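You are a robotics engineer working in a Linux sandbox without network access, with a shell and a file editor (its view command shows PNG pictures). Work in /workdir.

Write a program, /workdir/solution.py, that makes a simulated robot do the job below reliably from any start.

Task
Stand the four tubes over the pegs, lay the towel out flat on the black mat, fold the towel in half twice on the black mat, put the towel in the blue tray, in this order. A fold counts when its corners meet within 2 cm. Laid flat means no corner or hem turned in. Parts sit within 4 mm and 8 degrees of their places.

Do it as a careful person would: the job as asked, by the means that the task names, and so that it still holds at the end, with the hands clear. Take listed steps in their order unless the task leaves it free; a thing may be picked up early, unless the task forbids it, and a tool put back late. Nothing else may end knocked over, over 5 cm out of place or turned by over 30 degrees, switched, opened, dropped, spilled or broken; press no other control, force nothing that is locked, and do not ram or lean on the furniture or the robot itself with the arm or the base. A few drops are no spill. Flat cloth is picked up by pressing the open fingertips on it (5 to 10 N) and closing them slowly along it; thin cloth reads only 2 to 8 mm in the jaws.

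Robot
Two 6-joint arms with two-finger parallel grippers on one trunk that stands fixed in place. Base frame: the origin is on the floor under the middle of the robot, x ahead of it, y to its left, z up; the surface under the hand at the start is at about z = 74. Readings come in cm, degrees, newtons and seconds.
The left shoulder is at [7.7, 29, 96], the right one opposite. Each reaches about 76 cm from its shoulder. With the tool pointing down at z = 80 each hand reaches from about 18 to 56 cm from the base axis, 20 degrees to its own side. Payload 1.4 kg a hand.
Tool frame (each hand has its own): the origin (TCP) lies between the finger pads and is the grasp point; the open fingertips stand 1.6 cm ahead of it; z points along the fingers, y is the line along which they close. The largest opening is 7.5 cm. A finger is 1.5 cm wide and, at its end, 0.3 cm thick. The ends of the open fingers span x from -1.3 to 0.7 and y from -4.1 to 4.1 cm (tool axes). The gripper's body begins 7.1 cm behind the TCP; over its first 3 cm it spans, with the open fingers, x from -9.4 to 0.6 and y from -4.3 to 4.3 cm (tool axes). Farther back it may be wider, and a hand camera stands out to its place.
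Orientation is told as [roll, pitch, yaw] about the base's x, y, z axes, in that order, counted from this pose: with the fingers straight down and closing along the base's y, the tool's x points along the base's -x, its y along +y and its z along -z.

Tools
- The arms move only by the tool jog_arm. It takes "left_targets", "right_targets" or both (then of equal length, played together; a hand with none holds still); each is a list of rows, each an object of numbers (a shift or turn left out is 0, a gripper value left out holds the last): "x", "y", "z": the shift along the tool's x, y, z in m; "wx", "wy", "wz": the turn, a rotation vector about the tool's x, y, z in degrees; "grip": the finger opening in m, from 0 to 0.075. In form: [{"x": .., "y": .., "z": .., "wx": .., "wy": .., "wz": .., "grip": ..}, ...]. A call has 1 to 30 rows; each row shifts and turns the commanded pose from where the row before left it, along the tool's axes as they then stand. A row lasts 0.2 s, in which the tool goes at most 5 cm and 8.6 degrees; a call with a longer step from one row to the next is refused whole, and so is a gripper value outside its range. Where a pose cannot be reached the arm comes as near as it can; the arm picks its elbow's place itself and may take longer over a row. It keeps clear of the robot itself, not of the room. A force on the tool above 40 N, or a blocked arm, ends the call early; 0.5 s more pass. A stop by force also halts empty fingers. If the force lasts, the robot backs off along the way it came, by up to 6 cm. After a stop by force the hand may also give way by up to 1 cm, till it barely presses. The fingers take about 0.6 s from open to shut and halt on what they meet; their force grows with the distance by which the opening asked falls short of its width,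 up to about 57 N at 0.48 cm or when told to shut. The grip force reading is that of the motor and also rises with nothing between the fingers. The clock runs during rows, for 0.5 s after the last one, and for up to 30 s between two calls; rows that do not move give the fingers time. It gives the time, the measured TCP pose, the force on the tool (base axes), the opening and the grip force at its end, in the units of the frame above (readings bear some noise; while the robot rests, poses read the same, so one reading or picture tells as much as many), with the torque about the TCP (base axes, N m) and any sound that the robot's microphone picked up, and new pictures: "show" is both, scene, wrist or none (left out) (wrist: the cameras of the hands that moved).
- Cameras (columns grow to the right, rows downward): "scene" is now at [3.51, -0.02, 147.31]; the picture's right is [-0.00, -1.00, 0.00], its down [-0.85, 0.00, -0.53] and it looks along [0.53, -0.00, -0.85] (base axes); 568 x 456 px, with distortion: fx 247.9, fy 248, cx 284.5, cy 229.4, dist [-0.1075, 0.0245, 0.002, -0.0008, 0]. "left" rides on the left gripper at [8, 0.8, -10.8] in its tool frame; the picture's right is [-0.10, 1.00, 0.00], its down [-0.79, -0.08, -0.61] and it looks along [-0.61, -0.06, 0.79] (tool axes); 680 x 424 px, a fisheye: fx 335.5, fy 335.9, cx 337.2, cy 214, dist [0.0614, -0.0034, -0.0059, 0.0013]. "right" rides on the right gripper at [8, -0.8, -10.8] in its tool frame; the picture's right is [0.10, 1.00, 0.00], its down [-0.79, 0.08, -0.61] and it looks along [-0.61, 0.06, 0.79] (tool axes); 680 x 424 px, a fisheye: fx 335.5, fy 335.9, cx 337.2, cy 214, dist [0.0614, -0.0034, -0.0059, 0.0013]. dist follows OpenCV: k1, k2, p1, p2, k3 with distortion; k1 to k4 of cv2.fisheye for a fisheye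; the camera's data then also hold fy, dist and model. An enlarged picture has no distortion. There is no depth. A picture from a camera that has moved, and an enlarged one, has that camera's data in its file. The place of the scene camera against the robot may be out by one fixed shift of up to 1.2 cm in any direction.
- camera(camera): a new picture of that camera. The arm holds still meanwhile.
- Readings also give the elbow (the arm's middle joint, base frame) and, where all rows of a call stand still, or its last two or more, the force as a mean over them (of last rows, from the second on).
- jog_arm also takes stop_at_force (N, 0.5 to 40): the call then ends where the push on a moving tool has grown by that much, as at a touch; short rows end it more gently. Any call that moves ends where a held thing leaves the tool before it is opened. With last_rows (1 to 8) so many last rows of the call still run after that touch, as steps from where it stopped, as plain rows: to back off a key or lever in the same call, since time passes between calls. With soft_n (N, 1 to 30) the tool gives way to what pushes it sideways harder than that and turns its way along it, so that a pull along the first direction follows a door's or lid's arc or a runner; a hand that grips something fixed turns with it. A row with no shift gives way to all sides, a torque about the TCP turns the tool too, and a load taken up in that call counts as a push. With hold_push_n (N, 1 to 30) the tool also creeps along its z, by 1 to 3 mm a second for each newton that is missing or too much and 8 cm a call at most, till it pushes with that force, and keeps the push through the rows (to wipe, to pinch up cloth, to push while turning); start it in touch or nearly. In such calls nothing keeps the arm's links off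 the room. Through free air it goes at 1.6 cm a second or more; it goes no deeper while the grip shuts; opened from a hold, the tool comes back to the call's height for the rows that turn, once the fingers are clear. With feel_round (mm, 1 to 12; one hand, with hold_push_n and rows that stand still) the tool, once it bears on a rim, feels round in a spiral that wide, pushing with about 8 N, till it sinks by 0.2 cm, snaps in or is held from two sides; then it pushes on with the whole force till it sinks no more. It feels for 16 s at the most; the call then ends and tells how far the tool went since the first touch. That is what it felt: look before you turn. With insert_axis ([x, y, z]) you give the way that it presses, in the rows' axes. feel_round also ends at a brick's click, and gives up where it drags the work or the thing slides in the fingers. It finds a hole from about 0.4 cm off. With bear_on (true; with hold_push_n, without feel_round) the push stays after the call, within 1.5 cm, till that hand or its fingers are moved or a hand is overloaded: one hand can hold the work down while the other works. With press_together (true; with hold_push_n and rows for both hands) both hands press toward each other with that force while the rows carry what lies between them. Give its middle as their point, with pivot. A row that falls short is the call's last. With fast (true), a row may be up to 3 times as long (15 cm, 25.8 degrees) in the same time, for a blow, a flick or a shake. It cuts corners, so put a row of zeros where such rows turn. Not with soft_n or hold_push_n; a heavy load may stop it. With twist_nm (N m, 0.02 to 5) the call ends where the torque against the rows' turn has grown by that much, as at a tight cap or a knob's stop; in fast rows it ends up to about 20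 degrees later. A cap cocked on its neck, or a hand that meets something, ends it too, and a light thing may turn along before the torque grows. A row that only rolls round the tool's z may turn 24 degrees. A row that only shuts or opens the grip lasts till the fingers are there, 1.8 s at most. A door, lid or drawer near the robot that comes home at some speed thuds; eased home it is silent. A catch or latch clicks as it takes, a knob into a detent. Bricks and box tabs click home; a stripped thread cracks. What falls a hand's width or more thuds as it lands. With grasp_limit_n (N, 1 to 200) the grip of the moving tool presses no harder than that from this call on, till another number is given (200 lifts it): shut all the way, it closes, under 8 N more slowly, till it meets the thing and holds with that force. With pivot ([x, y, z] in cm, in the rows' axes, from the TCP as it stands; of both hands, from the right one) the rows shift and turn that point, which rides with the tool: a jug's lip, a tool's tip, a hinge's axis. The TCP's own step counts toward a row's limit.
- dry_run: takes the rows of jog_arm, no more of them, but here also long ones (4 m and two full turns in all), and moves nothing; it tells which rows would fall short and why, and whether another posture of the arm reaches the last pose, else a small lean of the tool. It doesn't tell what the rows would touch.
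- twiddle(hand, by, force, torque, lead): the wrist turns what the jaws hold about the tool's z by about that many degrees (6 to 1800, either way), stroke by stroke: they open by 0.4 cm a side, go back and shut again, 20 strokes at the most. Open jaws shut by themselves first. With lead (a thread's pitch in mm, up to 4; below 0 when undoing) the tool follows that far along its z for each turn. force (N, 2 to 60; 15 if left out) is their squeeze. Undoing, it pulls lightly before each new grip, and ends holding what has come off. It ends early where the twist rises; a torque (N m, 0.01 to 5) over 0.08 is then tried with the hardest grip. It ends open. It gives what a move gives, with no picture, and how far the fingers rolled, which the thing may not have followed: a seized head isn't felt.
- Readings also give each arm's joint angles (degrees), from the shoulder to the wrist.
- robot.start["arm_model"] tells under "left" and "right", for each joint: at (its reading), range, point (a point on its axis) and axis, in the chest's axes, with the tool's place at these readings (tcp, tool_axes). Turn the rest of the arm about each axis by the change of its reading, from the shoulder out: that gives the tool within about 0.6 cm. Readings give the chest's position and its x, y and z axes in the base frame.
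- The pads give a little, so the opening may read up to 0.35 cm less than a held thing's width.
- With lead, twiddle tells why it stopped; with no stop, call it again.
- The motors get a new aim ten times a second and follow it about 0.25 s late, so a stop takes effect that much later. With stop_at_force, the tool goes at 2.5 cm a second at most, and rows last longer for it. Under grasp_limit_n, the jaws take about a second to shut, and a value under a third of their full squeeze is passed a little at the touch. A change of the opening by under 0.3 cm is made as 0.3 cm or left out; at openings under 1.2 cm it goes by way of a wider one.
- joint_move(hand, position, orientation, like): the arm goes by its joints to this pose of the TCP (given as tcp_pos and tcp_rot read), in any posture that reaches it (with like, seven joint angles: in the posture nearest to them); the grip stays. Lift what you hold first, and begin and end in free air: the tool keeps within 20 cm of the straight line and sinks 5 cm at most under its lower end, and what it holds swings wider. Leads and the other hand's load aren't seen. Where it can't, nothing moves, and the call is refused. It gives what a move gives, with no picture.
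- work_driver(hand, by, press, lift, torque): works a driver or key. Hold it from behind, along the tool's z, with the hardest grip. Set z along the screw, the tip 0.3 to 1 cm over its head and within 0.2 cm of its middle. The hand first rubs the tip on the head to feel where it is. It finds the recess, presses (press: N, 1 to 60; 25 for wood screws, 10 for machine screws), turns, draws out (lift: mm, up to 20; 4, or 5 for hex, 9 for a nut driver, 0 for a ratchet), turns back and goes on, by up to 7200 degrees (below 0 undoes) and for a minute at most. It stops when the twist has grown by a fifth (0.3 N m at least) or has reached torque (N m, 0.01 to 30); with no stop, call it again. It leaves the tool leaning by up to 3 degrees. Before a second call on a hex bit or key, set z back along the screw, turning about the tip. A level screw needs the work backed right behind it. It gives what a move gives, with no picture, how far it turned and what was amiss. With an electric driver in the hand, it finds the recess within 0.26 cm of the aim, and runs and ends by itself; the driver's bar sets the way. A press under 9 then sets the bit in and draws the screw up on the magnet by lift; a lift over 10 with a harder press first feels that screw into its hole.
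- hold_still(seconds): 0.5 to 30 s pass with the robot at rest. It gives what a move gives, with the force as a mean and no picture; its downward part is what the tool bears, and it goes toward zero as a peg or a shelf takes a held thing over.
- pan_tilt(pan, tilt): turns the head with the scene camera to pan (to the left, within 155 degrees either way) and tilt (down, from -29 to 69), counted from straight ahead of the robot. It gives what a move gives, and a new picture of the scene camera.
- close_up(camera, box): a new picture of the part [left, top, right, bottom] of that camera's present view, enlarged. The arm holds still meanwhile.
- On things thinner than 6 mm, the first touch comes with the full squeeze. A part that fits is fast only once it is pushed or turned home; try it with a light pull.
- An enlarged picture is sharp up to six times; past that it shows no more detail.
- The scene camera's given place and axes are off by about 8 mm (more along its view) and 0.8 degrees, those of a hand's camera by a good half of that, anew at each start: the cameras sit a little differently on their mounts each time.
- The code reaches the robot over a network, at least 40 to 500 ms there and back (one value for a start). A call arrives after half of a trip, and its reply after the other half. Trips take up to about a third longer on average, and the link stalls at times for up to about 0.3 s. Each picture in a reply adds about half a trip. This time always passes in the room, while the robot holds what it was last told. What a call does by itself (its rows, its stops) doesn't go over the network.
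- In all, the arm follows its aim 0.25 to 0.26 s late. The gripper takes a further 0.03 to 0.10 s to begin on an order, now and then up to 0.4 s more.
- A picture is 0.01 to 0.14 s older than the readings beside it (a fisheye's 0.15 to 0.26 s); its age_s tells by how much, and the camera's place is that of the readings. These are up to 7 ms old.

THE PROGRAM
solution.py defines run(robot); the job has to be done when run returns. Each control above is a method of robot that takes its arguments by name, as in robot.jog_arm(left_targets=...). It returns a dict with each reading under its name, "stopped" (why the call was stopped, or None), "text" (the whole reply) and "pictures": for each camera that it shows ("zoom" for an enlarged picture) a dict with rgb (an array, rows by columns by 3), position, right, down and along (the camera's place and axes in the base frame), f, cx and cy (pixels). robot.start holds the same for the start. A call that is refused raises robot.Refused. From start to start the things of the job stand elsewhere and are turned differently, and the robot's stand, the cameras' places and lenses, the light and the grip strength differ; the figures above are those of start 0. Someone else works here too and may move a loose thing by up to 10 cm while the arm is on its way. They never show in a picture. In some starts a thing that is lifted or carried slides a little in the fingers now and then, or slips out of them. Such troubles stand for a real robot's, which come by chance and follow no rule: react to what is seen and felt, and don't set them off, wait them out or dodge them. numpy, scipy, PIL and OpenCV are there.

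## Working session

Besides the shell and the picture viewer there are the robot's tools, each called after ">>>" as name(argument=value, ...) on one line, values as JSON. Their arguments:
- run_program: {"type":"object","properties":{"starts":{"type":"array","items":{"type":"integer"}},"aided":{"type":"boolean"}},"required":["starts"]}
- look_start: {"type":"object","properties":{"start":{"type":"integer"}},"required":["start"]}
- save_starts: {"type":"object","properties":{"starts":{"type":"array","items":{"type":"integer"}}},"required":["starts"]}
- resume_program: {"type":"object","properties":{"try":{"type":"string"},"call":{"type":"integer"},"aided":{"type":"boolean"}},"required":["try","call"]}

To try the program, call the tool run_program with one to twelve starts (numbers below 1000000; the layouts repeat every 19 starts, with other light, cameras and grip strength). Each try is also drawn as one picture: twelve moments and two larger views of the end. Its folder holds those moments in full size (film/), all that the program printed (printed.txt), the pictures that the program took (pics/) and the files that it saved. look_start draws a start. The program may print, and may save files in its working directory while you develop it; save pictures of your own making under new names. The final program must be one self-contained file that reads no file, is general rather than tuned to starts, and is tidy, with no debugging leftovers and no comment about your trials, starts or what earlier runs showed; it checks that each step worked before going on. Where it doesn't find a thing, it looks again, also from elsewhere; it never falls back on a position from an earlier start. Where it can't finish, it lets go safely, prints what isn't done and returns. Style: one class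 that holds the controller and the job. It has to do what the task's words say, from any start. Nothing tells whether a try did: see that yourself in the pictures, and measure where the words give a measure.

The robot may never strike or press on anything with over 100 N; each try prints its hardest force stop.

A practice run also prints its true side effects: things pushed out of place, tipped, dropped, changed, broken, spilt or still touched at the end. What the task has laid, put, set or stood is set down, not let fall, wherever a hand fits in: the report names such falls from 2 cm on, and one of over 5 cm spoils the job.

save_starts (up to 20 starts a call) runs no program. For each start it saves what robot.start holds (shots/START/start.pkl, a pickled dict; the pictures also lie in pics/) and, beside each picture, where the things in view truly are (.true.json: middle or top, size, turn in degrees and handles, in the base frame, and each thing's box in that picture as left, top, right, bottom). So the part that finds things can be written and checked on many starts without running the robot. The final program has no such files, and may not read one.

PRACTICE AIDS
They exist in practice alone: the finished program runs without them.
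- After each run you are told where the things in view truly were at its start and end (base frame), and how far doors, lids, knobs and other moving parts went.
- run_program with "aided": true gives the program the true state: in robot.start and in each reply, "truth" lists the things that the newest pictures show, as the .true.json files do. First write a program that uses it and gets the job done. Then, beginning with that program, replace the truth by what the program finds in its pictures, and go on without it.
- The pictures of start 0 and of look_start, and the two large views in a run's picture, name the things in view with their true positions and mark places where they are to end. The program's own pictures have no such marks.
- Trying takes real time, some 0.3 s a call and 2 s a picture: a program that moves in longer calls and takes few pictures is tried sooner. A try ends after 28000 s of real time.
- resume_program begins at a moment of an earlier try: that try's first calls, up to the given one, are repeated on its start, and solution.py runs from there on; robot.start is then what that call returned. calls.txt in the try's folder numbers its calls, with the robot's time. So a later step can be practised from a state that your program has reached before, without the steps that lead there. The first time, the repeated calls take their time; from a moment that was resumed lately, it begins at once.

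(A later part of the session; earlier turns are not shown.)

```bash
cd /workdir && cat src/h_cloth.py
```

```text
    # ---------------------------------------------------------- handling the towel

    def hold(self, hand, edge, inward, deep, out, dip=1.5, offs=(0, -10, 10), other=None, edges=None, via=()):
        """How to pinch the cloth at a point of its edge: one fingertip lands that deep inward, the other that far out.

        dip is the tilt that lets both touch, and offs are the turns that the pinch may have.  edges, at a
        corner, are the directions of the edge that is to be stretched between the hands and of the other one.
        via are points to which the fingertips are to go later.
        """
        off, flip, lean = self.every(offs, (90, -90), range(-30, 61, 10))
        heading = self.heading(inward) + off
        inward = self.level(heading)
        frames = Rotation.from_rotvec(dip * np.cross(inward, UP), degrees=True).as_matrix() @ self.axes(heading + flip, lean)
        tips = np.r_[edge[:2], MAT_Z + (deep + out) / 2 * np.radians(dip - 1.5)] + (deep - out) / 2 * inward
        cost = 0.3 * np.abs(lean) + 0.4 * np.abs(off) - 12 * self.level(heading + flip) @ self.level(self.bearing(hand, edge))
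        if edges is not None:
            cost += 30 * (frames[..., 0] @ (edges[0] - edges[1]) > 0)
        i, room = self.best(hand, [tips, tips + 7 * UP, *via], frames, cost, other)
        tab = None if edges is None else edges @ self.turn(90 * np.cross(inward[i], UP)) @ frames[i]
        return dict(tip=tips[i], frame=frames[i], room=room, opening=deep + out, inward=inward[i], tab=tab)

    def corner_hold(self, hand, corner, toward=None, other=None, bite=1.3):
        """How to pinch a corner; toward is the direction of its edge to the other hand, if that is known."""
        edges = corner["edges"]
        spot = corner["tip"] + bite * edges.sum(0)
        if toward is None:
            return self.hold(hand, spot, edges.sum(0), 1.3, bite + 1.4, offs=range(-45, 46, 15), other=other)
        edges = edges[np.argsort(-edges @ toward)]
        offs = np.arange(0, 91, 15) * np.cross(edges[1], edges[0])[2]
        return self.hold(hand, spot, edges[1], 1.3, bite + 1.4, offs=offs, other=other, edges=edges)

    def press(self, holds, force):
        """Set the open fingertips down and press them on."""
        def above(height):
            return {hand: self.at_tip(hold["tip"] + height * UP, hold["frame"]) for hand, hold in holds.items()}

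        self.sweep(above(6), grip=max(hold["opening"] for hold in holds.values()))
        self.glide({hand: [pose] for hand, pose in above(1.4).items()}, step=2.5)
        self.settle(*holds, within=0.25, tries=3)
        self.glide({hand: [pose] for hand, pose in above(0).items()}, step=0.7)
        self.follow({hand: [self.goal[hand]] for hand in holds}, forces=dict.fromkeys(holds, -force * UP))

    def pinch(self, holds, force=10.0):
        """Press the open fingertips down and close them slowly along the cloth."""
        self.press(holds, force)
        openings = np.r_[np.arange(max(hold["opening"] for hold in holds.values()) - 0.33, 0.8, -0.33), 0, 0]
        try:
            self.send({hand: [self.sent[hand]] * len(openings) for hand in holds}, dict.fromkeys(holds, openings))
        except Blocked:  # cloth that shifts between the closing fingers is taken for lost
            self.grip(dict.fromkeys(holds, 0))
        self.tabs.update({hand: hold["tab"] for hand, hold in holds.items()})

    def slide(self, holds, ways, openings, force, push):
        """Press the fingers on and slide them along short ways (hand: vector) while they go through the openings.

        push is the first guess of the force that this takes; it is corrected by how far they get.
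        """
        self.press(holds, force)
        along = {hand: self.unit(way * [1, 1, 0]) for hand, way in ways.items()}
        tips = {hand: hold["tip"] + (self.tip(hand) - hold["tip"]) @ along[hand] * along[hand] for hand, hold in holds.items()}
        pushes = dict.fromkeys(holds, push)
        for opening in openings:
            tips = {hand: tip + ways[hand] / len(openings) for hand, tip in tips.items()}
            paths = {hand: [self.joints_for(hand, self.at_tip(tips[hand], hold["frame"]))] for hand, hold in holds.items()}
            forces = {hand: pushes[hand] * along[hand] - force * UP for hand in holds}
            try:
                self.follow(paths, dict.fromkeys(holds, opening), forces=forces)
            except Blocked:  # cloth that shifts between the fingers is taken for lost
                self.follow(paths, dict.fromkeys(holds, opening), forces=forces)
            for hand in holds:
                pushes[hand] = np.clip(pushes[hand] + 3 * (tips[hand] - self.tip(hand)) @ along[hand], -force, 2 * force)
        self.follow({hand: [self.joints_for(hand, self.at_tip(self.tip(hand), hold["frame"]))] for hand, hold in holds.items()})

    def gather(self, holds, force=5.0):
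        """Pinch an edge without shifting the cloth: the inner finger stays put, and the outer one sweeps the edge up."""
        opening = max(hold["opening"] for hold in holds.values())
        self.slide(holds, {hand: (opening - 0.6) / 2 * hold["inward"] for hand, hold in holds.items()},
                   np.r_[np.linspace(opening, 0.6, int(2 * opening))[1:-1], 0], force, 0.55 * force)
        self.tabs.update({hand: hold["tab"] for hand, hold in holds.items()})

    def smooth(self, strokes, reach, dip=3.5, force=5.0):
        """Hold the cloth down with one finger and stroke it flat with the other (hand: spot and direction)."""
        holds = {hand: self.hold(hand, spot, -out, 0, 0.6, -dip, offs=(0, -15, 15)) for hand, (spot, out) in strokes.items()}
        for hand, hold in holds.items():
            hold["tip"][2] = strokes[hand][0][2]
        self.slide(holds, {hand: (reach - 0.6) / 2 * (np.radians(dip) * UP - hold["inward"]) for hand, hold in holds.items()},
                   np.linspace(0.6, reach, int(reach) + 1)[1:], force, 0.3 * force)
        self.rise(*holds)

    def drag(self, shifts, force=4.0):
        """Shift the uppermost layer of cloth with a fingertip (hand: spot and shift), and park."""
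        holds = {hand: self.hold(hand, spot, shift, 0.3, 0.3, offs=range(-90, 91, 15)) for hand, (spot, shift) in shifts.items()}
        for hand, hold in holds.items():
            hold["tip"][2] = shifts[hand][0][2]
        self.slide(holds, {hand: shift for hand, (_, shift) in shifts.items()}, [0.6] * 4, force, 0.5 * force)
        self.rise(*holds)
        self.park(*holds)

    def pat(self, hems):
        """Press hems flat (hand: a point of the hem and the direction out over it)."""
        holds = {hand: self.hold(hand, point, -out, 1.4, -0.4, offs=(0, -15, 15)) for hand, (point, out) in hems.items()}
        self.press(holds, 8)
        self.rise(*holds)

    def rise(self, *hands):
        """Take the fingers straight up off the cloth."""
        self.glide({hand: [(self.aim(hand)[0] + height * UP, self.aim(hand)[1]) for height in (0.5, 1.5, 5)] for hand in hands}, 2)

    def smooth_corners(self, corners, height):
        """Stroke near corners (hand: where the tip belongs) out along their diagonals, and park."""
        outward = {hand: self.unit(SIDE[hand] * LEFT - AHEAD) for hand in corners}
        self.smooth({hand: (tip - 4.6 * outward[hand] + height * UP, outward[hand]) for hand, tip in corners.items()}, 4.6)
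        self.pat({hand: (tip - 0.2 * outward[hand], outward[hand]) for hand, tip in corners.items()})
        self.park(*corners)

    def lift(self, holds, height=2.0):
        """Lift what was pinched a little; True if all hands then hold cloth."""
        self.glide({hand: [self.at_tip(self.tip(hand) + height * UP, hold["frame"])] for hand, hold in holds.items()}, step=1.5)
        return all(map(self.holding, holds))

    def holding(self, hand):
        return hand in self.tabs and 0.05 < self.now[hand + "_width"] < 2.4

    def lead_tips(self, ways, step=3.5):
        """Lead fingertips through points with axes near to wanted ones (hand: list of both)."""
        at = {hand: self.aim(hand) for hand in ways}
        poses = {hand: [] for hand in ways}
        for stage in zip(*ways.values()):
            at = {hand: self.at_tip(tip, at[hand][1]) for hand, (tip, _) in zip(ways, stage)}
            for hand, (tip, frame) in zip(ways, stage):
                at[hand] = self.easy(hand, tip, frame, at[hand][1], at.get(OTHER[hand]))
                poses[hand].append(at[hand])
        self.glide(poses, step)

    def let_go(self, outward, low=0.4, fall=0.3):
        """Open the fingers a little and stroke the pinched edges flat, outward (hand: direction), and park.

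        The strokes end that low, and begin by fall higher.
        """
        self.grip(dict.fromkeys(outward, 1.5))
        ways = {}
        for hand, out in outward.items():
            start, frame = np.r_[self.tip(hand)[:2], MAT_Z], self.aim(hand)[1]
            strokes = ((0.4, low + fall), (1.5, low + 0.7 * fall), (2.5, low + 0.2 * fall), (3.7, low), (4, 3.5))
            ways[hand] = [(start + far * out + height * UP, frame) for far, height in strokes]
        self.lead_tips(ways, step=1.4)
        self.shed(*outward)

    def shed(self, *hands):
        """Open the fingers wide and raise them, pointing down, so that no cloth stays on them; then park."""
        ways = {}
        for hand in hands:
            self.tabs.pop(hand, None)
            frame = self.aim(hand)[1]
            upright = Rotation.align_vectors([-UP], [frame[:, 2]])[0].as_matrix() @ frame
            ways[hand] = [(np.r_[np.clip(self.tip(hand)[:2], [29, -99], [54, 99]), MAT_Z + 15], upright)]
        self.grip(dict.fromkeys(hands, 4.5))
        self.lead_tips(ways)
        self.park(*hands)

    def put_down(self):
        """After a mishap: lower what is still held onto the mat, let go of it and park."""
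        for hand in sorted(HANDS, key=self.holding):
            if self.holding(hand) and self.tip(hand)[2] > MAT_Z + 4:
                with contextlib.suppress(Blocked):
                    self.carry({held: [[*self.mat[:2], MAT_Z + 2.5] + 12 * SIDE[held] * LEFT]
                                for held in filter(self.holding, HANDS)}, 0)
            for _ in range(3):
                with contextlib.suppress(Blocked):
                    self.grip({hand: 3})
                    self.rise(hand)
                    self.shed(hand)
                    break

    # --------------------------------------------------------- spreading the towel

    def carry(self, ways, tilts, yaw=0.0, step=3.5):
        """Lead the fingertips through points (hand: list), the cloth leaving the jaws tilted that far toward a yaw."""
        def axes(hand, tilt):
            tab = self.tabs[hand]
            if tab is None:
                tab = np.array([[0, -SIDE[hand] * 0.87, 0.5], [0, SIDE[hand] * 0.5, 0.87]])
            sheet = np.array([-SIDE[hand] * LEFT, -UP]) @ (self.about(2, yaw) @ self.about(1, -tilt)).T
            return Rotation.align_vectors(sheet, tab)[0].as_matrix()

        self.lead_tips({hand: [(tip, axes(hand, tilt)) for tip, tilt in zip(tips, np.broadcast_to(tilts, len(tips)))]
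                        for hand, tips in ways.items()}, step)

    def span(self):
        return self.length(self.tip("left") - self.tip("right"))

    def abreast(self, middles, width, yaw=0.0):
        """Ways for both hands, that far apart, about a way of the middle between them."""
        return {hand: np.array(middles) + SIDE[hand] * width / 2 * self.level(yaw + 90) for hand in HANDS}

    def home(self):
        """Where the middle of the spread towel's near edge belongs: on the mat, and in good reach."""
        return np.array([np.clip(44.5, self.mat[0] - 2.4, self.mat[0] + 2.9) - TOWEL[1] / 2,
                         np.clip(2, self.mat[1] - 1, self.mat[1] + 2), MAT_Z])

    def hang(self):
        """Lift the cloth that both hands hold clear of the mat and stretch it; gives the length between them."""
        width = np.clip(self.span() - 3, 17, 27)
        top = np.array([52, self.home()[1], MAT_Z + TOWEL[0] + 4])
        self.carry({hand: [self.tip(hand) + 14 * UP, way[0]] for hand, way in self.abreast([top], width).items()}, (0, 20))
        while width - self.span() < 1.2 and width < 44 and all(map(self.holding, HANDS)):
            width += 2
            self.carry(self.abreast([top], width), 20, step=1)
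        return self.span()

    def lay(self, width):
        """Fling the cloth that hangs from both hands onto the mat, toward the robot, and let go.

        Held by a short edge it is laid askew, which brings a long edge into reach.
        """
        near, depth, yaw = self.home() + 2.2 * AHEAD, TOWEL[1], 0
        if width < 27:
            near, depth, yaw = np.array([34, self.mat[1] - 6, MAT_Z]), TOWEL[0] - 2, 25
        away = self.level(yaw)
        self.carry(self.abreast([near + (depth + 3) * away + (depth + 4) * UP], width, yaw), 20, yaw)
        self.call("hold_still", seconds=0.5)
        way = near + np.outer([0.9, 0.62, 0.32, 0.05], (depth + 3) * away) + np.outer([1.03, 0.75, 0.38, 0.11], depth * UP)
        self.carry(self.abreast(way, width, yaw), 30, yaw, FLING)
        self.carry(self.abreast([near + 1.5 * UP], width, yaw), 40, yaw, 1.5)
        self.let_go({hand: self.level(yaw + 180 - 30 * SIDE[hand]) for hand in HANDS}, fall=0.1)

    def trail(self, hand):
        """Let the cloth hang from one hand, fling it onto the mat toward that hand's side, and let go."""
        way = np.array([[0, -12, 38], [0, -9, 35], [0, 0, 26], [0, 10, 16], [0, 16, 7], [0, 18, 2]]) * [1, SIDE[hand], 1]
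        way = way + [min(self.mat[0] + 2, 45), self.mat[1], MAT_Z]
        self.tabs[hand] = None
        self.carry({hand: [np.r_[self.tip(hand)[:2], way[0, 2] - 6], way[0]]}, 30)
        self.call("hold_still", seconds=0.5)
        self.carry({hand: way[1:-1]}, 30, step=FLING)
        self.carry({hand: way[-1:]}, 10, step=1.5)
        self.let_go({hand: SIDE[hand] * LEFT}, low=1.0)

    def fetch_towel(self):
        """Grip the heaped towel wherever it lies, deeper till the fingers hold some of it, and trail it onto the mat."""
        heap = self.find_heap()
        hand = "left" if heap[1] > 0 else "right"
        for _ in range(2):
            spot = np.r_[np.maximum(heap[:2] + [-2, 0] + self.dice.uniform(-2, 2, 2), [26, -99]), TABLE_Z + 0.8]
            heading, lean = self.every(self.bearing(hand, spot) + np.array([0, -20, 20]), range(0, 61, 10))
            frames = self.axes(heading, lean)
            frame = frames[self.best(hand, [spot, spot + 10 * UP], frames, 0.3 * lean + 0.1 * np.abs(heading - heading[0]))[0]]
            self.sweep({hand: self.at_tip(spot + 7 * UP - 7 * frame[:, 2], frame)}, grip=7.5)
            seen = self.heap_in(self.look(hand))
            self.mark("heap", heap=heap, seen=seen)
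            if seen is None or self.length(seen - heap) < 5:
                break
            heap = seen
        self.tabs[hand] = None
        for height in (1.6, 0.7):
            self.move(hand, *(self.at_tip(spot + above * UP, frame) for above in (6, height + 2.5)), step=2, grip=2.5)
            self.settle(hand)
            self.move(hand, self.at_tip(spot + height * UP, frame), step=1.5)
            self.grip({hand: 0})
            if self.now[hand + "_width"] > 0.13:
                break
        else:
            self.pinch({hand: dict(tip=spot - 0.3 * UP, frame=frame, opening=4, tab=None)}, 8)
        self.move(hand, self.at_tip(spot + 11 * UP, frame))
        if not self.holding(hand):
            raise Blocked("the fingers got no hold of the towel")
        self.trail(hand)

    def pair(self, plan, bite, stalls):
        """Holds for both hands at the two tips that promise most: best the ends of a long edge.

        The more often laying anew has led no further (stalls), the more it counts that they are true corners.
        """
        pairs = []
        for left, right in itertools.permutations(self.tips(plan), 2):
            apart, toward = self.length(right["tip"] - left["tip"]), self.unit(right["tip"] - left["tip"])
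            edge = min((left["edges"] @ toward).max(), (-right["edges"] @ toward).max()) > 0.87
            long = TOWEL[0] - 5 < apart < TOWEL[0] + 1.5
            cost = ((left["doubt"] + right["doubt"] + self.dice.uniform(0, 1)) * (1 + 0.7 * stalls) - 2 * edge - long * (1 + 3 * edge)
                    + 0.3 * max(22 - apart, 0) + toward[1] - 0.03 * (left["tip"][0] + right["tip"][0]))
            if apart > 15 and toward[1] < 0.3:
                pairs.append((cost, left, right, toward if edge else None))
        for _, left, right, toward in sorted(pairs, key=lambda pair: pair[0]):
            first = self.corner_hold("left", left, toward, bite=bite)
            second = self.corner_hold("right", right, None if toward is None else -toward,
                                      self.at_tip(first["tip"], first["frame"]), bite)
            if min(first["room"], second["room"]) > 0.5:
                return {"left": first, "right": second}
        return {}

    def single(self, plan, bite):
        """A hold for one hand at the surest of the tips that are in reach."""
        for tip in self.tips(plan):
            hand = "left" if tip["tip"][1] > -3 else "right"
            hold = self.corner_hold(hand, tip, bite=bite)
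            if hold["room"] > 0.5:
                return {hand: hold}
        return {}

    def lay_anew(self, plan, misses, stalls):
        """Pick the towel up by two tips, or else by one, and lay it down again; False if the fingers missed it.

        misses tells how often in a row that has happened, and stalls how often it has led no further.
        """
        holds, bite = {}, 1.3 + 0.4 * (misses % 3)
        if plan["area"] > 150 and misses < 4:
            holds = stalls < STALLS and self.pair(plan, bite, stalls) or self.single(plan, bite)
        if not holds:
            self.fetch_towel()
            return True
        self.pinch(holds)
        if not self.lift(holds) and (misses < 2 or not any(map(self.holding, HANDS))):
            self.let_go({hand: -hold["inward"] for hand, hold in holds.items()}, low=0.6)
            return False
        width = self.hang() if all(map(self.holding, HANDS)) else None
        if all(map(self.holding, HANDS)):
            self.lay(width - 0.3)
            return True
        for hand in filter(self.holding, HANDS):
            if OTHER[hand] in holds:
                self.tabs.pop(OTHER[hand])
                self.grip({OTHER[hand]: 3.5})
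                self.rise(OTHER[hand])
                self.park(OTHER[hand])
            self.trail(hand)
            return True
        raise Blocked("the towel slipped out of the fingers")

    def spread_towel(self, anew):
        """Lay the towel anew, and stroke its curled corners out, till it is seen to lie flat on the mat.

        With anew it is laid at least once.
        """
        misses = stalls = largest = 0
        for passes in range(PASSES):
            try:
                plan = self.see_towel()
                towel = self.spread(plan)
                if towel and (passes or not anew) and self.well_placed(towel, passes / PASSES):
                    curled = {hand: towel["corners"][i] for i, hand in enumerate(HANDS) if towel["missing"][i] > 0.55}
                    if curled:
                        self.smooth_corners(curled, 0)
                        plan = self.see_towel()
                        towel = self.spread(plan)
                    if towel and self.lies_flat(towel, passes / PASSES):
                        return towel
                stalls = stalls + 1 if plan["area"] < min(1.05 * largest, 0.95 * AREA) and stalls < STALLS else 0
                largest = largest if stalls else plan["area"]
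                misses = 0 if self.lay_anew(plan, misses, stalls) else misses + 1
            except Blocked as trouble:
                print("while spreading the towel:", trouble)
                self.put_down()
                misses += 1
        raise Unfinished("the towel would not lie flat")
```

```bash
cd /workdir && cat src/i_fold.py
```

```text
    # ----------------------------------------------------------- folding the towel

    def fold_over(self, holds, ways, arch, tilt):
        """Lead the held edges over their ways (hand: start and end), tilting the fingers back that far."""
        paths = {}
        for hand, (start, end) in ways.items():
            way = end - start
            paths[hand] = [(start + part * way + max(height * self.length(way), 1.4) * UP,
                            self.turn(tilted * tilt * np.cross(UP, self.unit(way))) @ holds[hand]["frame"])
                           for part, height, tilted in arch]
        self.lead_tips(paths, step=2)
        if not all(map(self.holding, holds)):
            raise Blocked("the towel slipped out of the fingers")

    def release(self, *hands):
        self.settle(*hands)
        self.grip(dict.fromkeys(hands, 3))
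        self.rise(*hands)
        self.tabs.clear()

    def fold_first(self, towel):
        """Fold the far edge onto the near one, with a hand at each corner; gives where its corners belong."""
        near, far, margins = towel["corners"][:2], towel["corners"][2:], towel["margins"]
        toward, along = self.unit((near - far).sum(0)), self.unit(far[1] - far[0])
        holds = {hand: self.hold(hand, corner + self.P["inset"] * SIDE[hand] * along, toward, 2.7, 0.9, offs=[0]) for hand, corner in zip(HANDS, far)}
        self.gather(holds)
        starts = np.array([[*self.tip(hand)[:2], MAT_Z] for hand in HANDS])
        if not self.lift(holds, 1) or min(self.now[hand + "_width"] for hand in HANDS) < 0.11:
            self.let_go(dict.fromkeys(HANDS, -toward))
            return None
        aside = (starts - far).mean(0) @ along + self.P["bias"]
        for arch in (ARCH[:3], ARCH[3:]):
            plan = self.see_towel()
            for corner, sides in zip(near, CORNERS):
                tip, seen = self.top_corner(plan, SIDES[sides], margins[sides])
                if seen > 0.5 and self.length(tip - corner) < 3:
                    corner[:] = tip
            self.mark("base", near=near)
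            along = self.unit(near[1] - near[0])
            away = np.cross(UP, along)
            ends = near.mean(0) + np.outer(aside + self.length(starts[0] - starts[1]) * np.array([-0.5, 0.5]), along)
            ends += np.outer(np.add(self.P["targets"], self.P["short"]), away)
            self.fold_over(holds, dict(zip(HANDS, zip(starts, ends))), arch, 15)
        self.release(*HANDS)
        targets = near + np.outer(self.P["targets"], away) + self.P["bias"] * along
        self.smooth_corners(dict(zip(HANDS, targets)), 0.2)
        return targets

    def true_first(self, towel, targets):
        """Shift the corners of the upper layer till they are seen where they belong; False if that fails."""
        for tries in range(3):
            plan = self.see_towel()
            tips = np.array([self.top_corner(plan, SIDES[[0, side]], towel["margins"][[1, side]])[0] for side in (2, 3)])
            off = tips - targets
            self.mark(f"fold1{tries or ''}", TL=tips[0], TR=tips[1], off=off, area=plan["area"])
            if not (np.all(np.abs(off) < [4, 1.5, 1]) and abs(plan["area"] / AREA - 0.52) < 0.04):
                return False
            shifts = {hand: (tip + [3.5, -2.5 * SIDE[hand], 0.2], -far / 0.7 * AHEAD)
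                      for hand, tip, far in zip(HANDS, tips, off[:, 0]) if abs(far) > 0.45}
            if not shifts or tries == 2:
                return np.abs(off[:, 0]).max() < 1.2
            self.drag(shifts)

    def fold_second(self, left, right):
        """Fold the left end onto the right one, given the near corners of both."""
        along = self.unit(right - left)
        holds = {"left": self.hold("left", left + self.P["a"] * np.cross(UP, along), along, 3.5, 0.8, 3, offs=[0])}
        self.gather(holds)
        start = np.r_[self.tip("left")[:2], MAT_Z]
        if not self.lift(holds, 0.8):
            self.let_go({"left": -along}, low=0.8)
            return False
        end = right + (start - left) - ((start - left) @ along + self.P["extra"]) * along - 0.15 * AHEAD
        self.fold_over(holds, {"left": (start, end)}, PEEL, self.P["tilt2"])
        self.release("left")
        self.smooth({"left": (end - 4.3 * along + 0.4 * UP, along)}, 7.4, 5, 7)
        self.pat({"left": (end + self.P["extra"] * along, along)})
        self.pat({"left": (right + 1.0 * np.cross(UP, along), along)})
        self.park("left")
        return True

    def true_second(self, towel):
        """Shift the corner of the uppermost layer till it is seen where it belongs; gives the plan view, if that works."""
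        target = towel["corners"][1] + [0.2, -0.1, 0]
        for tries in range(3):
            plan = self.see_towel(MAT_Z + 0.7)
            tip, seen = self.top_corner(plan, SIDES[[0, 3]], towel["margins"][[0, 2]])
            off = tip - target
            self.mark(f"fold2{tries or ''}", T=tip, seen=seen, off=off, area=plan["area"])
            if not (self.length(off) < 3 and seen > 0.5):
                return None
            if self.length(off) < 0.5 or tries == 2:
                return plan
            self.drag({"left": (tip + [2.5, 2.5, 0.6], -off / 0.7)})

    # ------------------------------------------------------ the towel into the tray

    def draw_into_tray(self, plan):
        """Pinch the folded towel in the middle of its last fold, and draw it over the rim into the tray."""
        def over(way):
            return [middle + far * along + height * UP for far, height in way]

        middle, along = self.find_tray()
        points = plan["grid"][plan["cloth"]]
        points = points[np.abs(points[:, 0] - np.percentile(points[:, 0], (2, 98)).mean()) < 1]
        hold = self.hold("left", points[points[:, 1].argmax()], -LEFT, 1.6, 0.6, 5, offs=[0], via=over(RIM_WAY))
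        self.gather({"left": hold}, 4)
        if not self.lift({"left": hold}):
            self.let_go({"left": LEFT}, low=1.2)
            return None
        frame = self.about(2, self.heading(along) - 90) @ hold["frame"]
        self.lead_tips({"left": [(self.tip("left") + [0, 3, 2], hold["frame"]), (over(RIM_WAY)[0], frame)]}, step=2)
        self.call("hold_still", seconds=0.5)
        middle, along = self.fit_tray(self.look("left")) or (middle, along)
        frame = self.about(2, self.heading(along) - 90) @ hold["frame"]
        self.lead_tips({"left": [(tip, frame) for tip in over(RIM_WAY)]}, step=2)
        self.release("left")
        return middle, along
```

>>> run_program(starts=[132,133,134,135,136,137,138,139,140,141,142,143], aided=true)

```text
start 132: the program ran to its end; ended at 995 s after 612 calls; force stops 0; side effects: none; picture: runs/132_start132/film.png
truly, at the start (base frame, cm): peg drainer middle [53.9, -27.7, 76.5], turned 34.0 degrees; rinsed tube middle [31.3, -23.7, 77.3], turned -152.0 degrees; rinsed tube middle [32.9, -32.2, 77.3], turned 153.0 degrees; rinsed tube middle [26.1, -24.4, 77.3], turned -16.0 degrees; rinsed tube middle [38.4, -25.4, 77.3], turned -179.0 degrees; towel middle [51.0, 38.1, 75.9], its own corners [[45.5, 42.5, 77.2], [47.6, 28.4, 74.5], [60.7, 31.1, 74.5], [56.4, 47.7, 74.8]], 31% lying open; black mat top [38.0, 3.5, 74.3], turned -90.0 degrees; tray top [29.7, 39.5, 74.4], turned -89.0 degrees; blue tray middle [29.7, 39.5, 75.1], turned -89.0 degrees; low tub middle [51.4, 38.0, 76.0], turned -77.0 degrees
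truly, at the end (base frame, cm): peg drainer middle [53.9, -27.7, 76.5], turned 34.0 degrees; rinsed tube middle [31.3, -23.7, 77.3], turned -152.0 degrees; rinsed tube middle [32.9, -32.2, 77.3], turned 153.0 degrees; rinsed tube middle [26.1, -24.4, 77.3], turned -16.0 degrees; rinsed tube middle [38.4, -25.4, 77.3], turned -179.0 degrees; towel middle [30.5, 37.7, 74.9], its own corners [[24.6, 28.9, 75.8], [24.8, 29.3, 75.7], [24.6, 30.3, 75.8], [24.7, 30.3, 75.0]], 26% lying open; black mat top [38.0, 3.5, 74.3], turned -90.0 degrees; tray top [29.7, 39.5, 74.4], turned -89.0 degrees; blue tray middle [29.7, 39.5, 75.1], turned -89.0 degrees; low tub middle [51.4, 38.0, 76.0], turned -77.0 degrees
while spreading the towel: stopped in row 1 (left hand): the arm was blocked (forearm on the other arm); the commanded pose is now the measured one

start 133: the program ran to its end; ended at 1132 s after 600 calls; force stops 0; side effects: none; picture: runs/132_start133/film.png
truly, at the start (base frame, cm): peg drainer middle [66.3, -32.8, 76.5], turned 90.0 degrees; rinsed tube middle [45.4, -31.3, 77.3], turned -108.0 degrees; rinsed tube middle [31.6, -30.6, 77.3], turned 51.0 degrees; rinsed tube middle [37.0, -29.9, 77.3], turned -127.0 degrees; rinsed tube middle [47.9, -38.4, 77.3], turned 74.0 degrees; towel middle [62.6, 33.7, 75.9], its own corners [[57.6, 38.6, 77.2], [58.4, 24.4, 74.5], [71.7, 26.0, 74.5], [68.9, 42.9, 74.8]], 31% lying open; black mat top [48.0, -1.5, 74.3], turned -90.0 degrees; tray top [38.8, 33.5, 74.4], turned -94.0 degrees; blue tray middle [38.8, 33.5, 75.1], turned -94.0 degrees; low tub middle [63.0, 33.6, 76.0], turned -82.0 degrees
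truly, at the end (base frame, cm): peg drainer middle [66.3, -32.8, 76.5], turned 90.0 degrees; rinsed tube middle [45.4, -31.3, 77.3], turned -108.0 degrees; rinsed tube middle [31.6, -30.6, 77.3], turned 51.0 degrees; rinsed tube middle [37.0, -29.9, 77.3], turned -127.0 degrees; rinsed tube middle [47.9, -38.4, 77.3], turned 74.0 degrees; towel middle [44.8, -0.3, 74.5], its own corners [[56.5, -17.4, 75.6], [57.6, 14.9, 74.5], [32.9, 17.0, 75.1], [32.4, -16.1, 75.3]], 97% lying open; black mat top [48.0, -1.5, 74.3], turned -90.0 degrees; tray top [38.7, 33.7, 74.4], turned -94.0 degrees; blue tray middle [38.7, 33.7, 75.1], turned -94.0 degrees

start 134: the program ran to its end; ended at 1093 s after 545 calls; force stops 0; side effects: none; picture: runs/132_start134/film.png
truly, at the start (base frame, cm): peg drainer middle [68.2, -32.3, 76.5], turned -11.0 degrees; rinsed tube middle [46.2, -39.5, 77.3], turned 118.0 degrees; rinsed tube middle [52.4, -36.0, 77.3], turned 145.0 degrees; rinsed tube middle [30.0, -38.7, 77.3], turned -11.0 degrees; rinsed tube middle [38.3, -31.7, 77.3], turned 26.0 degrees; towel middle [61.9, 27.5, 75.9], its own corners [[57.1, 32.6, 77.2], [57.3, 18.4, 74.5], [70.6, 19.4, 74.5], [68.6, 36.3, 74.8]], 31% lying open; black mat top [43.0, -6.5, 74.3], turned -90.0 degrees; tray top [34.3, 28.4, 74.4], turned -92.0 degrees; blue tray middle [34.3, 28.4, 75.1], turned -92.0 degrees; low tub middle [62.4, 27.4, 76.0], turned -85.0 degrees
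truly, at the end (base frame, cm): peg drainer middle [68.2, -32.3, 76.5], turned -11.0 degrees; rinsed tube middle [46.2, -39.5, 77.3], turned 118.0 degrees; rinsed tube middle [52.4, -36.0, 77.3], turned 145.0 degrees; rinsed tube middle [30.0, -38.7, 77.3], turned -11.0 degrees; rinsed tube middle [38.3, -31.7, 77.3], turned 26.0 degrees; towel middle [34.6, 27.4, 74.9], its own corners [[25.7, 22.8, 76.1], [28.1, 21.4, 74.5], [27.9, 19.5, 74.8], [27.9, 19.4, 76.0]], 29% lying open; black mat top [43.0, -6.5, 74.3], turned -90.0 degrees; tray top [34.3, 28.4, 74.4], turned -92.0 degrees; blue tray middle [34.3, 28.4, 75.1], turned -92.0 degrees

start 135: the program ran to its end; ended at 1765 s after 876 calls; force stops 1, the hardest at 40 N; side effects: none; picture: runs/132_start135/film.png
truly, at the start (base frame, cm): peg drainer middle [73.7, -27.7, 76.5], turned 117.0 degrees; rinsed tube middle [43.6, -26.2, 77.3], turned -38.0 degrees; rinsed tube middle [42.5, -32.7, 77.3], turned 111.0 degrees; rinsed tube middle [42.1, -38.9, 77.3], turned 159.0 degrees; rinsed tube middle [30.5, -29.0, 77.3], turned 176.0 degrees; towel middle [66.2, 34.8, 75.9], its own corners [[62.0, 40.4, 77.2], [60.7, 26.2, 74.5], [74.0, 25.8, 74.5], [73.8, 42.9, 74.8]], 30% lying open; black mat top [48.0, -1.5, 74.3], turned -90.0 degrees; tray top [38.2, 33.1, 74.4], turned -96.0 degrees; blue tray middle [38.2, 33.1, 75.1], turned -96.0 degrees
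truly, at the end (base frame, cm): peg drainer middle [73.7, -27.7, 76.5], turned 117.0 degrees; rinsed tube middle [43.6, -26.2, 77.3], turned -38.0 degrees; rinsed tube middle [39.6, -33.6, 75.4], turned 89.0 degrees; rinsed tube middle [42.1, -38.9, 77.3], turned 159.0 degrees; rinsed tube middle [30.5, -29.0, 77.3], turned 176.0 degrees; towel middle [45.1, -0.8, 74.5], its own corners [[32.7, 17.3, 75.0], [32.0, -16.3, 75.4], [56.2, -18.1, 74.6], [57.6, 14.6, 75.3]], 98% lying open; black mat top [48.0, -1.5, 74.3], turned -90.0 degrees; tray top [37.7, 33.9, 74.4], turned -98.0 degrees; blue tray middle [37.7, 33.9, 75.1], turned -98.0 degrees
while spreading the towel: stopped in row 4 (right hand): the force on the tool passed its limit at 40 N (the readings are from after the stop); the commanded pose is now the measured one
while spreading the towel: a pose was out of reach
while spreading the towel: a pose was out of reach

start 136: the program ran to its end; ended at 1405 s after 811 calls; force stops 1, the hardest at 54 N; side effects: none; picture: runs/132_start136/film.png
truly, at the start (base frame, cm): peg drainer middle [62.3, -29.4, 76.5], turned 109.0 degrees; rinsed tube middle [26.5, -30.2, 77.3], turned -111.0 degrees; rinsed tube middle [50.4, -34.0, 77.3], turned -137.0 degrees; rinsed tube middle [28.7, -37.2, 77.3], turned -163.0 degrees; rinsed tube middle [37.0, -30.3, 77.3], turned -27.0 degrees; towel middle [59.8, 31.7, 75.9], its own corners [[55.1, 36.9, 77.2], [55.0, 22.7, 74.5], [68.4, 23.4, 74.5], [66.7, 40.4, 74.8]], 31% lying open; black mat top [43.0, -1.5, 74.3], turned -90.0 degrees; tray top [35.1, 34.4, 74.4], turned -94.0 degrees; blue tray middle [35.1, 34.4, 75.1], turned -94.0 degrees; low tub middle [60.2, 31.6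, 76.0], turned -86.0 degrees
truly, at the end (base frame, cm): peg drainer middle [62.3, -29.4, 76.5], turned 109.0 degrees; rinsed tube middle [26.5, -30.2, 77.3], turned -111.0 degrees; rinsed tube middle [50.4, -34.0, 77.3], turned -137.0 degrees; rinsed tube middle [28.7, -37.2, 77.3], turned -163.0 degrees; rinsed tube middle [37.0, -30.3, 77.3], turned -27.0 degrees; towel middle [35.4, 33.2, 75.1], its own corners [[30.0, 25.1, 75.1], [29.2, 26.1, 74.9], [29.7, 25.1, 75.0], [30.9, 25.5, 75.6]], 26% lying open; black mat top [43.0, -1.5, 74.3], turned -90.0 degrees; tray top [35.1, 34.4, 74.4], turned -94.0 degrees; blue tray middle [35.1, 34.4, 75.1], turned -94.0 degrees
while spreading the towel: stopped in row 15 (left hand): the held thing left the tool; the commanded pose is now the measured one
while spreading the towel: stopped in row 3 (left hand): the force on the tool passed its limit at 54 N (the readings are from after the stop); the commanded pose is now the measured one

start 137: the program ran to its end; ended at 1377 s after 711 calls; force stops 3, the hardest at 40 N; side effects: none; picture: runs/132_start137/film.png
truly, at the start (base frame, cm): peg drainer middle [63.6, -32.5, 76.5], turned -160.0 degrees; rinsed tube middle [37.7, -28.7, 77.3], turned -114.0 degrees; rinsed tube middle [40.4, -36.9, 77.3], turned -152.0 degrees; rinsed tube middle [31.5, -26.7, 77.3], turned 82.0 degrees; rinsed tube middle [44.2, -30.6, 77.3], turned -131.0 degrees; towel middle [67.6, 33.4, 75.9], its own corners [[61.5, 36.8, 77.2], [66.0, 23.3, 74.5], [78.4, 28.3, 74.5], [71.3, 43.8, 74.8]], 31% lying open; black mat top [48.0, -1.5, 74.3], turned -90.0 degrees; tray top [38.7, 33.2, 74.4], turned -87.0 degrees; blue tray middle [38.7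, 33.2, 75.1], turned -87.0 degrees
truly, at the end (base frame, cm): peg drainer middle [63.6, -32.5, 76.5], turned -160.0 degrees; rinsed tube middle [37.7, -28.7, 77.3], turned -114.0 degrees; rinsed tube middle [40.4, -36.9, 77.3], turned -152.0 degrees; rinsed tube middle [29.6, -30.3, 75.4], turned 152.0 degrees; rinsed tube middle [44.2, -30.6, 77.3], turned -131.0 degrees; towel middle [44.8, 0.7, 74.5], its own corners [[58.0, -16.4, 74.5], [56.5, 16.5, 74.4], [33.2, 16.4, 76.5], [34.7, -15.7, 74.4]], 97% lying open; black mat top [48.0, -1.5, 74.3], turned -90.0 degrees; tray top [38.5, 33.3, 74.4], turned -89.0 degrees; blue tray middle [38.5, 33.3, 75.1], turned -89.0 degrees
while spreading the towel: stopped in row 14 (left hand): the held thing left the tool; the commanded pose is now the measured one
while spreading the towel: stopped in row 3 (left hand): the force on the tool passed its limit at 40 N (the readings are from after the stop); the commanded pose is now the measured one
while spreading the towel: stopped in row 13 (right hand): the held thing left the tool; the commanded pose is now the measured one
while spreading the towel: stopped in row 13 (right hand): the held thing left the tool; the commanded pose is now the measured one
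CRASH Unfinished('the towel would not lie flat')

start 138: the program ran to its end; ended at 879 s after 469 calls; force stops 0; side effects: none; picture: runs/132_start138/film.png
truly, at the start (base frame, cm): peg drainer middle [61.4, -31.0, 76.5], turned 39.0 degrees; rinsed tube middle [26.8, -35.4, 77.3], turned -153.0 degrees; rinsed tube middle [48.8, -40.6, 77.3], turned -3.0 degrees; rinsed tube middle [33.9, -38.5, 77.3], turned -41.0 degrees; rinsed tube middle [30.0, -28.8, 77.3], turned 94.0 degrees; towel middle [50.3, 35.4, 75.9], its own corners [[46.2, 41.1, 77.2], [44.5, 27.0, 74.5], [57.9, 26.2, 74.5], [58.1, 43.3, 74.8]], 31% lying open; black mat top [38.0, -1.5, 74.3], turned -90.0 degrees; tray top [30.3, 32.6, 74.4], turned -93.0 degrees; blue tray middle [30.3, 32.6, 75.1], turned -93.0 degrees; low tub middle [50.7, 35.3, 76.0], turned -92.0 degrees
truly, at the end (base frame, cm): peg drainer middle [61.4, -31.0, 76.5], turned 39.0 degrees; rinsed tube middle [26.8, -35.4, 77.3], turned -153.0 degrees; rinsed tube middle [48.8, -40.6, 77.3], turned -3.0 degrees; rinsed tube middle [33.9, -38.5, 77.3], turned -41.0 degrees; rinsed tube middle [30.0, -28.8, 77.3], turned 94.0 degrees; towel middle [34.4, -9.0, 74.8], its own corners [[29.7, -18.1, 74.8], [28.7, -17.2, 74.8], [29.8, -16.8, 75.3], [28.3, -16.5, 74.7]], 28% lying open; black mat top [38.0, -1.5, 74.3], turned -90.0 degrees; tray top [30.1, 33.0, 74.4], turned -93.0 degrees; blue tray middle [30.1, 33.0, 75.1], turned -93.0 degrees; low tub middle [50.7, 35.3, 76.0], turned -92.0 degrees

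start 139: the program ran to its end; ended at 1101 s after 529 calls; force stops 0; side effects: none; picture: runs/132_start139/film.png
truly, at the start (base frame, cm): peg drainer middle [62.3, -33.4, 76.5], turned 22.0 degrees; rinsed tube middle [40.8, -29.6, 77.3], turned 3.0 degrees; rinsed tube middle [49.6, -30.5, 77.3], turned 83.0 degrees; rinsed tube middle [30.8, -29.5, 77.3], turned -57.0 degrees; rinsed tube middle [38.0, -39.5, 77.3], turned 110.0 degrees; towel middle [61.9, 34.8, 75.9], its own corners [[56.7, 39.5, 77.2], [58.1, 25.3, 74.5], [71.3, 27.4, 74.5], [67.9, 44.1, 74.8]], 31% lying open; black mat top [48.0, -1.5, 74.3], turned -90.0 degrees; tray top [40.2, 32.9, 74.4], turned -90.0 degrees; blue tray middle [40.2, 32.9, 75.1], turned -90.0 degrees
truly, at the end (base frame, cm): peg drainer middle [62.3, -33.4, 76.5], turned 22.0 degrees; rinsed tube middle [40.8, -29.6, 77.3], turned 3.0 degrees; rinsed tube middle [49.6, -30.5, 77.3], turned 83.0 degrees; rinsed tube middle [30.8, -29.5, 77.3], turned -57.0 degrees; rinsed tube middle [38.0, -39.5, 77.3], turned 110.0 degrees; towel middle [39.6, 31.8, 74.9], its own corners [[34.2, 22.5, 75.3], [33.3, 23.7, 75.6], [33.6, 24.7, 75.5], [34.2, 24.0, 74.8]], 28% lying open; black mat top [48.0, -1.5, 74.3], turned -90.0 degrees; tray top [40.1, 33.1, 74.4], turned -91.0 degrees; blue tray middle [40.1, 33.1, 75.1], turned -91.0 degrees

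start 140: the program ran to its end; ended at 1114 s after 636 calls; force stops 0; side effects: none; picture: runs/132_start140/film.png
truly, at the start (base frame, cm): peg drainer middle [55.0, -24.6, 76.5], turned -86.0 degrees; rinsed tube middle [61.5, -34.4, 77.3], turned -159.0 degrees; rinsed tube middle [44.9, -22.8, 77.3], turned 165.0 degrees; rinsed tube middle [37.8, -25.8, 77.3], turned -52.0 degrees; rinsed tube middle [35.7, -33.3, 77.3], turned -124.0 degrees; towel middle [55.4, 40.7, 75.9], its own corners [[50.9, 46.1, 77.2], [50.3, 31.8, 74.5], [63.6, 32.1, 74.5], [62.6, 49.1, 74.8]], 30% lying open; black mat top [43.0, 3.5, 74.3], turned -90.0 degrees; tray top [33.5, 39.2, 74.4], turned -93.0 degrees; blue tray middle [33.5, 39.2, 75.1], turned -93.0 degrees; low tub middle [55.8, 40.6, 76.0], turned -88.0 degrees
truly, at the end (base frame, cm): peg drainer middle [55.0, -24.6, 76.5], turned -86.0 degrees; rinsed tube middle [61.5, -34.4, 77.3], turned -159.0 degrees; rinsed tube middle [44.9, -22.8, 77.3], turned 165.0 degrees; rinsed tube middle [37.8, -25.8, 77.3], turned -52.0 degrees; rinsed tube middle [35.7, -33.3, 77.3], turned -124.0 degrees; towel middle [37.5, -7.3, 74.8], its own corners [[32.3, -13.1, 76.5], [31.7, -14.4, 74.8], [31.8, -16.1, 74.6], [30.8, -15.1, 74.8]], 29% lying open; black mat top [43.0, 3.5, 74.3], turned -90.0 degrees; tray top [33.5, 39.2, 74.4], turned -93.0 degrees; blue tray middle [33.5, 39.2, 75.1], turned -93.0 degrees; low tub middle [55.8, 40.6, 76.0], turned -88.0 degrees

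start 141: the program ran to its end; ended at 1116 s after 600 calls; force stops 0; side effects: none; picture: runs/132_start141/film.png
truly, at the start (base frame, cm): peg drainer middle [56.8, -33.1, 76.5], turned -3.0 degrees; rinsed tube middle [21.6, -37.2, 77.3], turned 68.0 degrees; rinsed tube middle [35.2, -32.7, 77.3], turned -135.0 degrees; rinsed tube middle [22.6, -29.1, 77.3], turned -106.0 degrees; rinsed tube middle [28.1, -28.7, 77.3], turned -147.0 degrees; towel middle [57.5, 33.2, 75.9], its own corners [[52.4, 38.0, 77.2], [53.5, 23.8, 74.5], [66.7, 25.6, 74.5], [63.7, 42.4, 74.8]], 30% lying open; black mat top [38.0, -1.5, 74.3], turned -90.0 degrees; tray top [28.6, 34.4, 74.4], turned -86.0 degrees; blue tray middle [28.6, 34.4, 75.1], turned -86.0 degrees
truly, at the end (base frame, cm): peg drainer middle [56.8, -33.1, 76.5], turned -3.0 degrees; rinsed tube middle [21.6, -37.2, 77.3], turned 68.0 degrees; rinsed tube middle [35.2, -32.7, 77.3], turned -135.0 degrees; rinsed tube middle [22.6, -29.1, 77.3], turned -106.0 degrees; rinsed tube middle [28.1, -28.7, 77.3], turned -147.0 degrees; towel middle [28.0, 32.4, 74.9], its own corners [[24.0, 23.1, 76.8], [22.4, 24.3, 76.3], [22.5, 25.0, 76.0], [23.2, 24.3, 74.8]], 27% lying open; black mat top [38.0, -1.5, 74.3], turned -90.0 degrees; tray top [28.6, 34.4, 74.4], turned -86.0 degrees; blue tray middle [28.6, 34.4, 75.1], turned -86.0 degrees; low tub middle [58.0, 33.1, 76.0], turned -81.0 degrees
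while spreading the towel: stopped in row 5 (right hand): the arm was blocked; the commanded pose is now the measured one

start 142: the program ran to its end; ended at 813 s after 436 calls; force stops 0; side effects: none; picture: runs/132_start142/film.png
truly, at the start (base frame, cm): peg drainer middle [50.0, -26.0, 76.5], turned -90.0 degrees; rinsed tube middle [41.2, -34.0, 77.3], turned 91.0 degrees; rinsed tube middle [51.0, -35.9, 77.3], turned 35.0 degrees; rinsed tube middle [28.5, -21.5, 77.3], turned -97.0 degrees; rinsed tube middle [35.5, -31.8, 77.3], turned -23.0 degrees; towel middle [60.1, 36.0, 75.9], its own corners [[56.2, 41.8, 77.2], [54.0, 27.8, 74.5], [67.3, 26.5, 74.5], [68.1, 43.6, 74.8]], 30% lying open; black mat top [43.0, 3.5, 74.3], turned -90.0 degrees; tray top [34.5, 38.0, 74.4], turned -90.0 degrees; blue tray middle [34.5, 38.0, 75.1], turned -90.0 degrees; low tub middle [60.4, 35.8, 76.0], turned -94.0 degrees
truly, at the end (base frame, cm): peg drainer middle [50.0, -26.0, 76.5], turned -90.0 degrees; rinsed tube middle [41.2, -34.0, 77.3], turned 91.0 degrees; rinsed tube middle [51.0, -35.9, 77.3], turned 35.0 degrees; rinsed tube middle [28.5, -21.5, 77.3], turned -97.0 degrees; rinsed tube middle [35.5, -31.8, 77.3], turned -23.0 degrees; towel middle [35.3, 36.4, 74.9], its own corners [[29.4, 27.4, 74.9], [30.4, 27.5, 76.0], [29.3, 29.5, 76.3], [29.6, 29.2, 75.0]], 27% lying open; black mat top [43.0, 3.5, 74.3], turned -90.0 degrees; tray top [34.5, 38.0, 74.4], turned -90.0 degrees; blue tray middle [34.5, 38.0, 75.1], turned -90.0 degrees

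start 143: the program ran to its end; ended at 1313 s after 774 calls; force stops 0; side effects: none; picture: runs/132_start143/film.png
truly, at the start (base frame, cm): peg drainer middle [51.8, -27.0, 76.5], turned 104.0 degrees; rinsed tube middle [29.6, -23.4, 77.3], turned 44.0 degrees; rinsed tube middle [39.1, -29.9, 77.3], turned -2.0 degrees; rinsed tube middle [29.9, -29.2, 77.3], turned 65.0 degrees; rinsed tube middle [34.6, -35.4, 77.3], turned 134.0 degrees; towel middle [57.0, 38.1, 75.9], its own corners [[53.6, 44.2, 77.2], [50.3, 30.3, 74.5], [63.5, 28.1, 74.5], [65.6, 45.0, 74.8]], 30% lying open; black mat top [43.0, 3.5, 74.3], turned -90.0 degrees; tray top [32.0, 38.0, 74.4], turned -90.0 degrees; blue tray middle [32.0, 38.0, 75.1], turned -90.0 degrees
truly, at the end (base frame, cm): peg drainer middle [51.8, -27.0, 76.5], turned 104.0 degrees; rinsed tube middle [29.6, -23.3, 77.3], turned 44.0 degrees; rinsed tube middle [39.1, -29.9, 77.3], turned -2.0 degrees; rinsed tube middle [29.9, -29.2, 77.3], turned 65.0 degrees; rinsed tube middle [34.6, -35.4, 77.3], turned 134.0 degrees; towel middle [32.1, 36.3, 74.9], its own corners [[27.4, 27.1, 76.6], [26.4, 28.1, 74.8], [25.8, 29.2, 75.5], [25.9, 28.8, 74.8]], 27% lying open; black mat top [43.0, 3.5, 74.3], turned -90.0 degrees; tray top [32.0, 38.0, 74.4], turned -90.0 degrees; blue tray middle [32.0, 38.0, 75.1], turned -90.0 degrees; low tub middle [57.4, 37.9, 76.0], turned -98.0 degrees
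```

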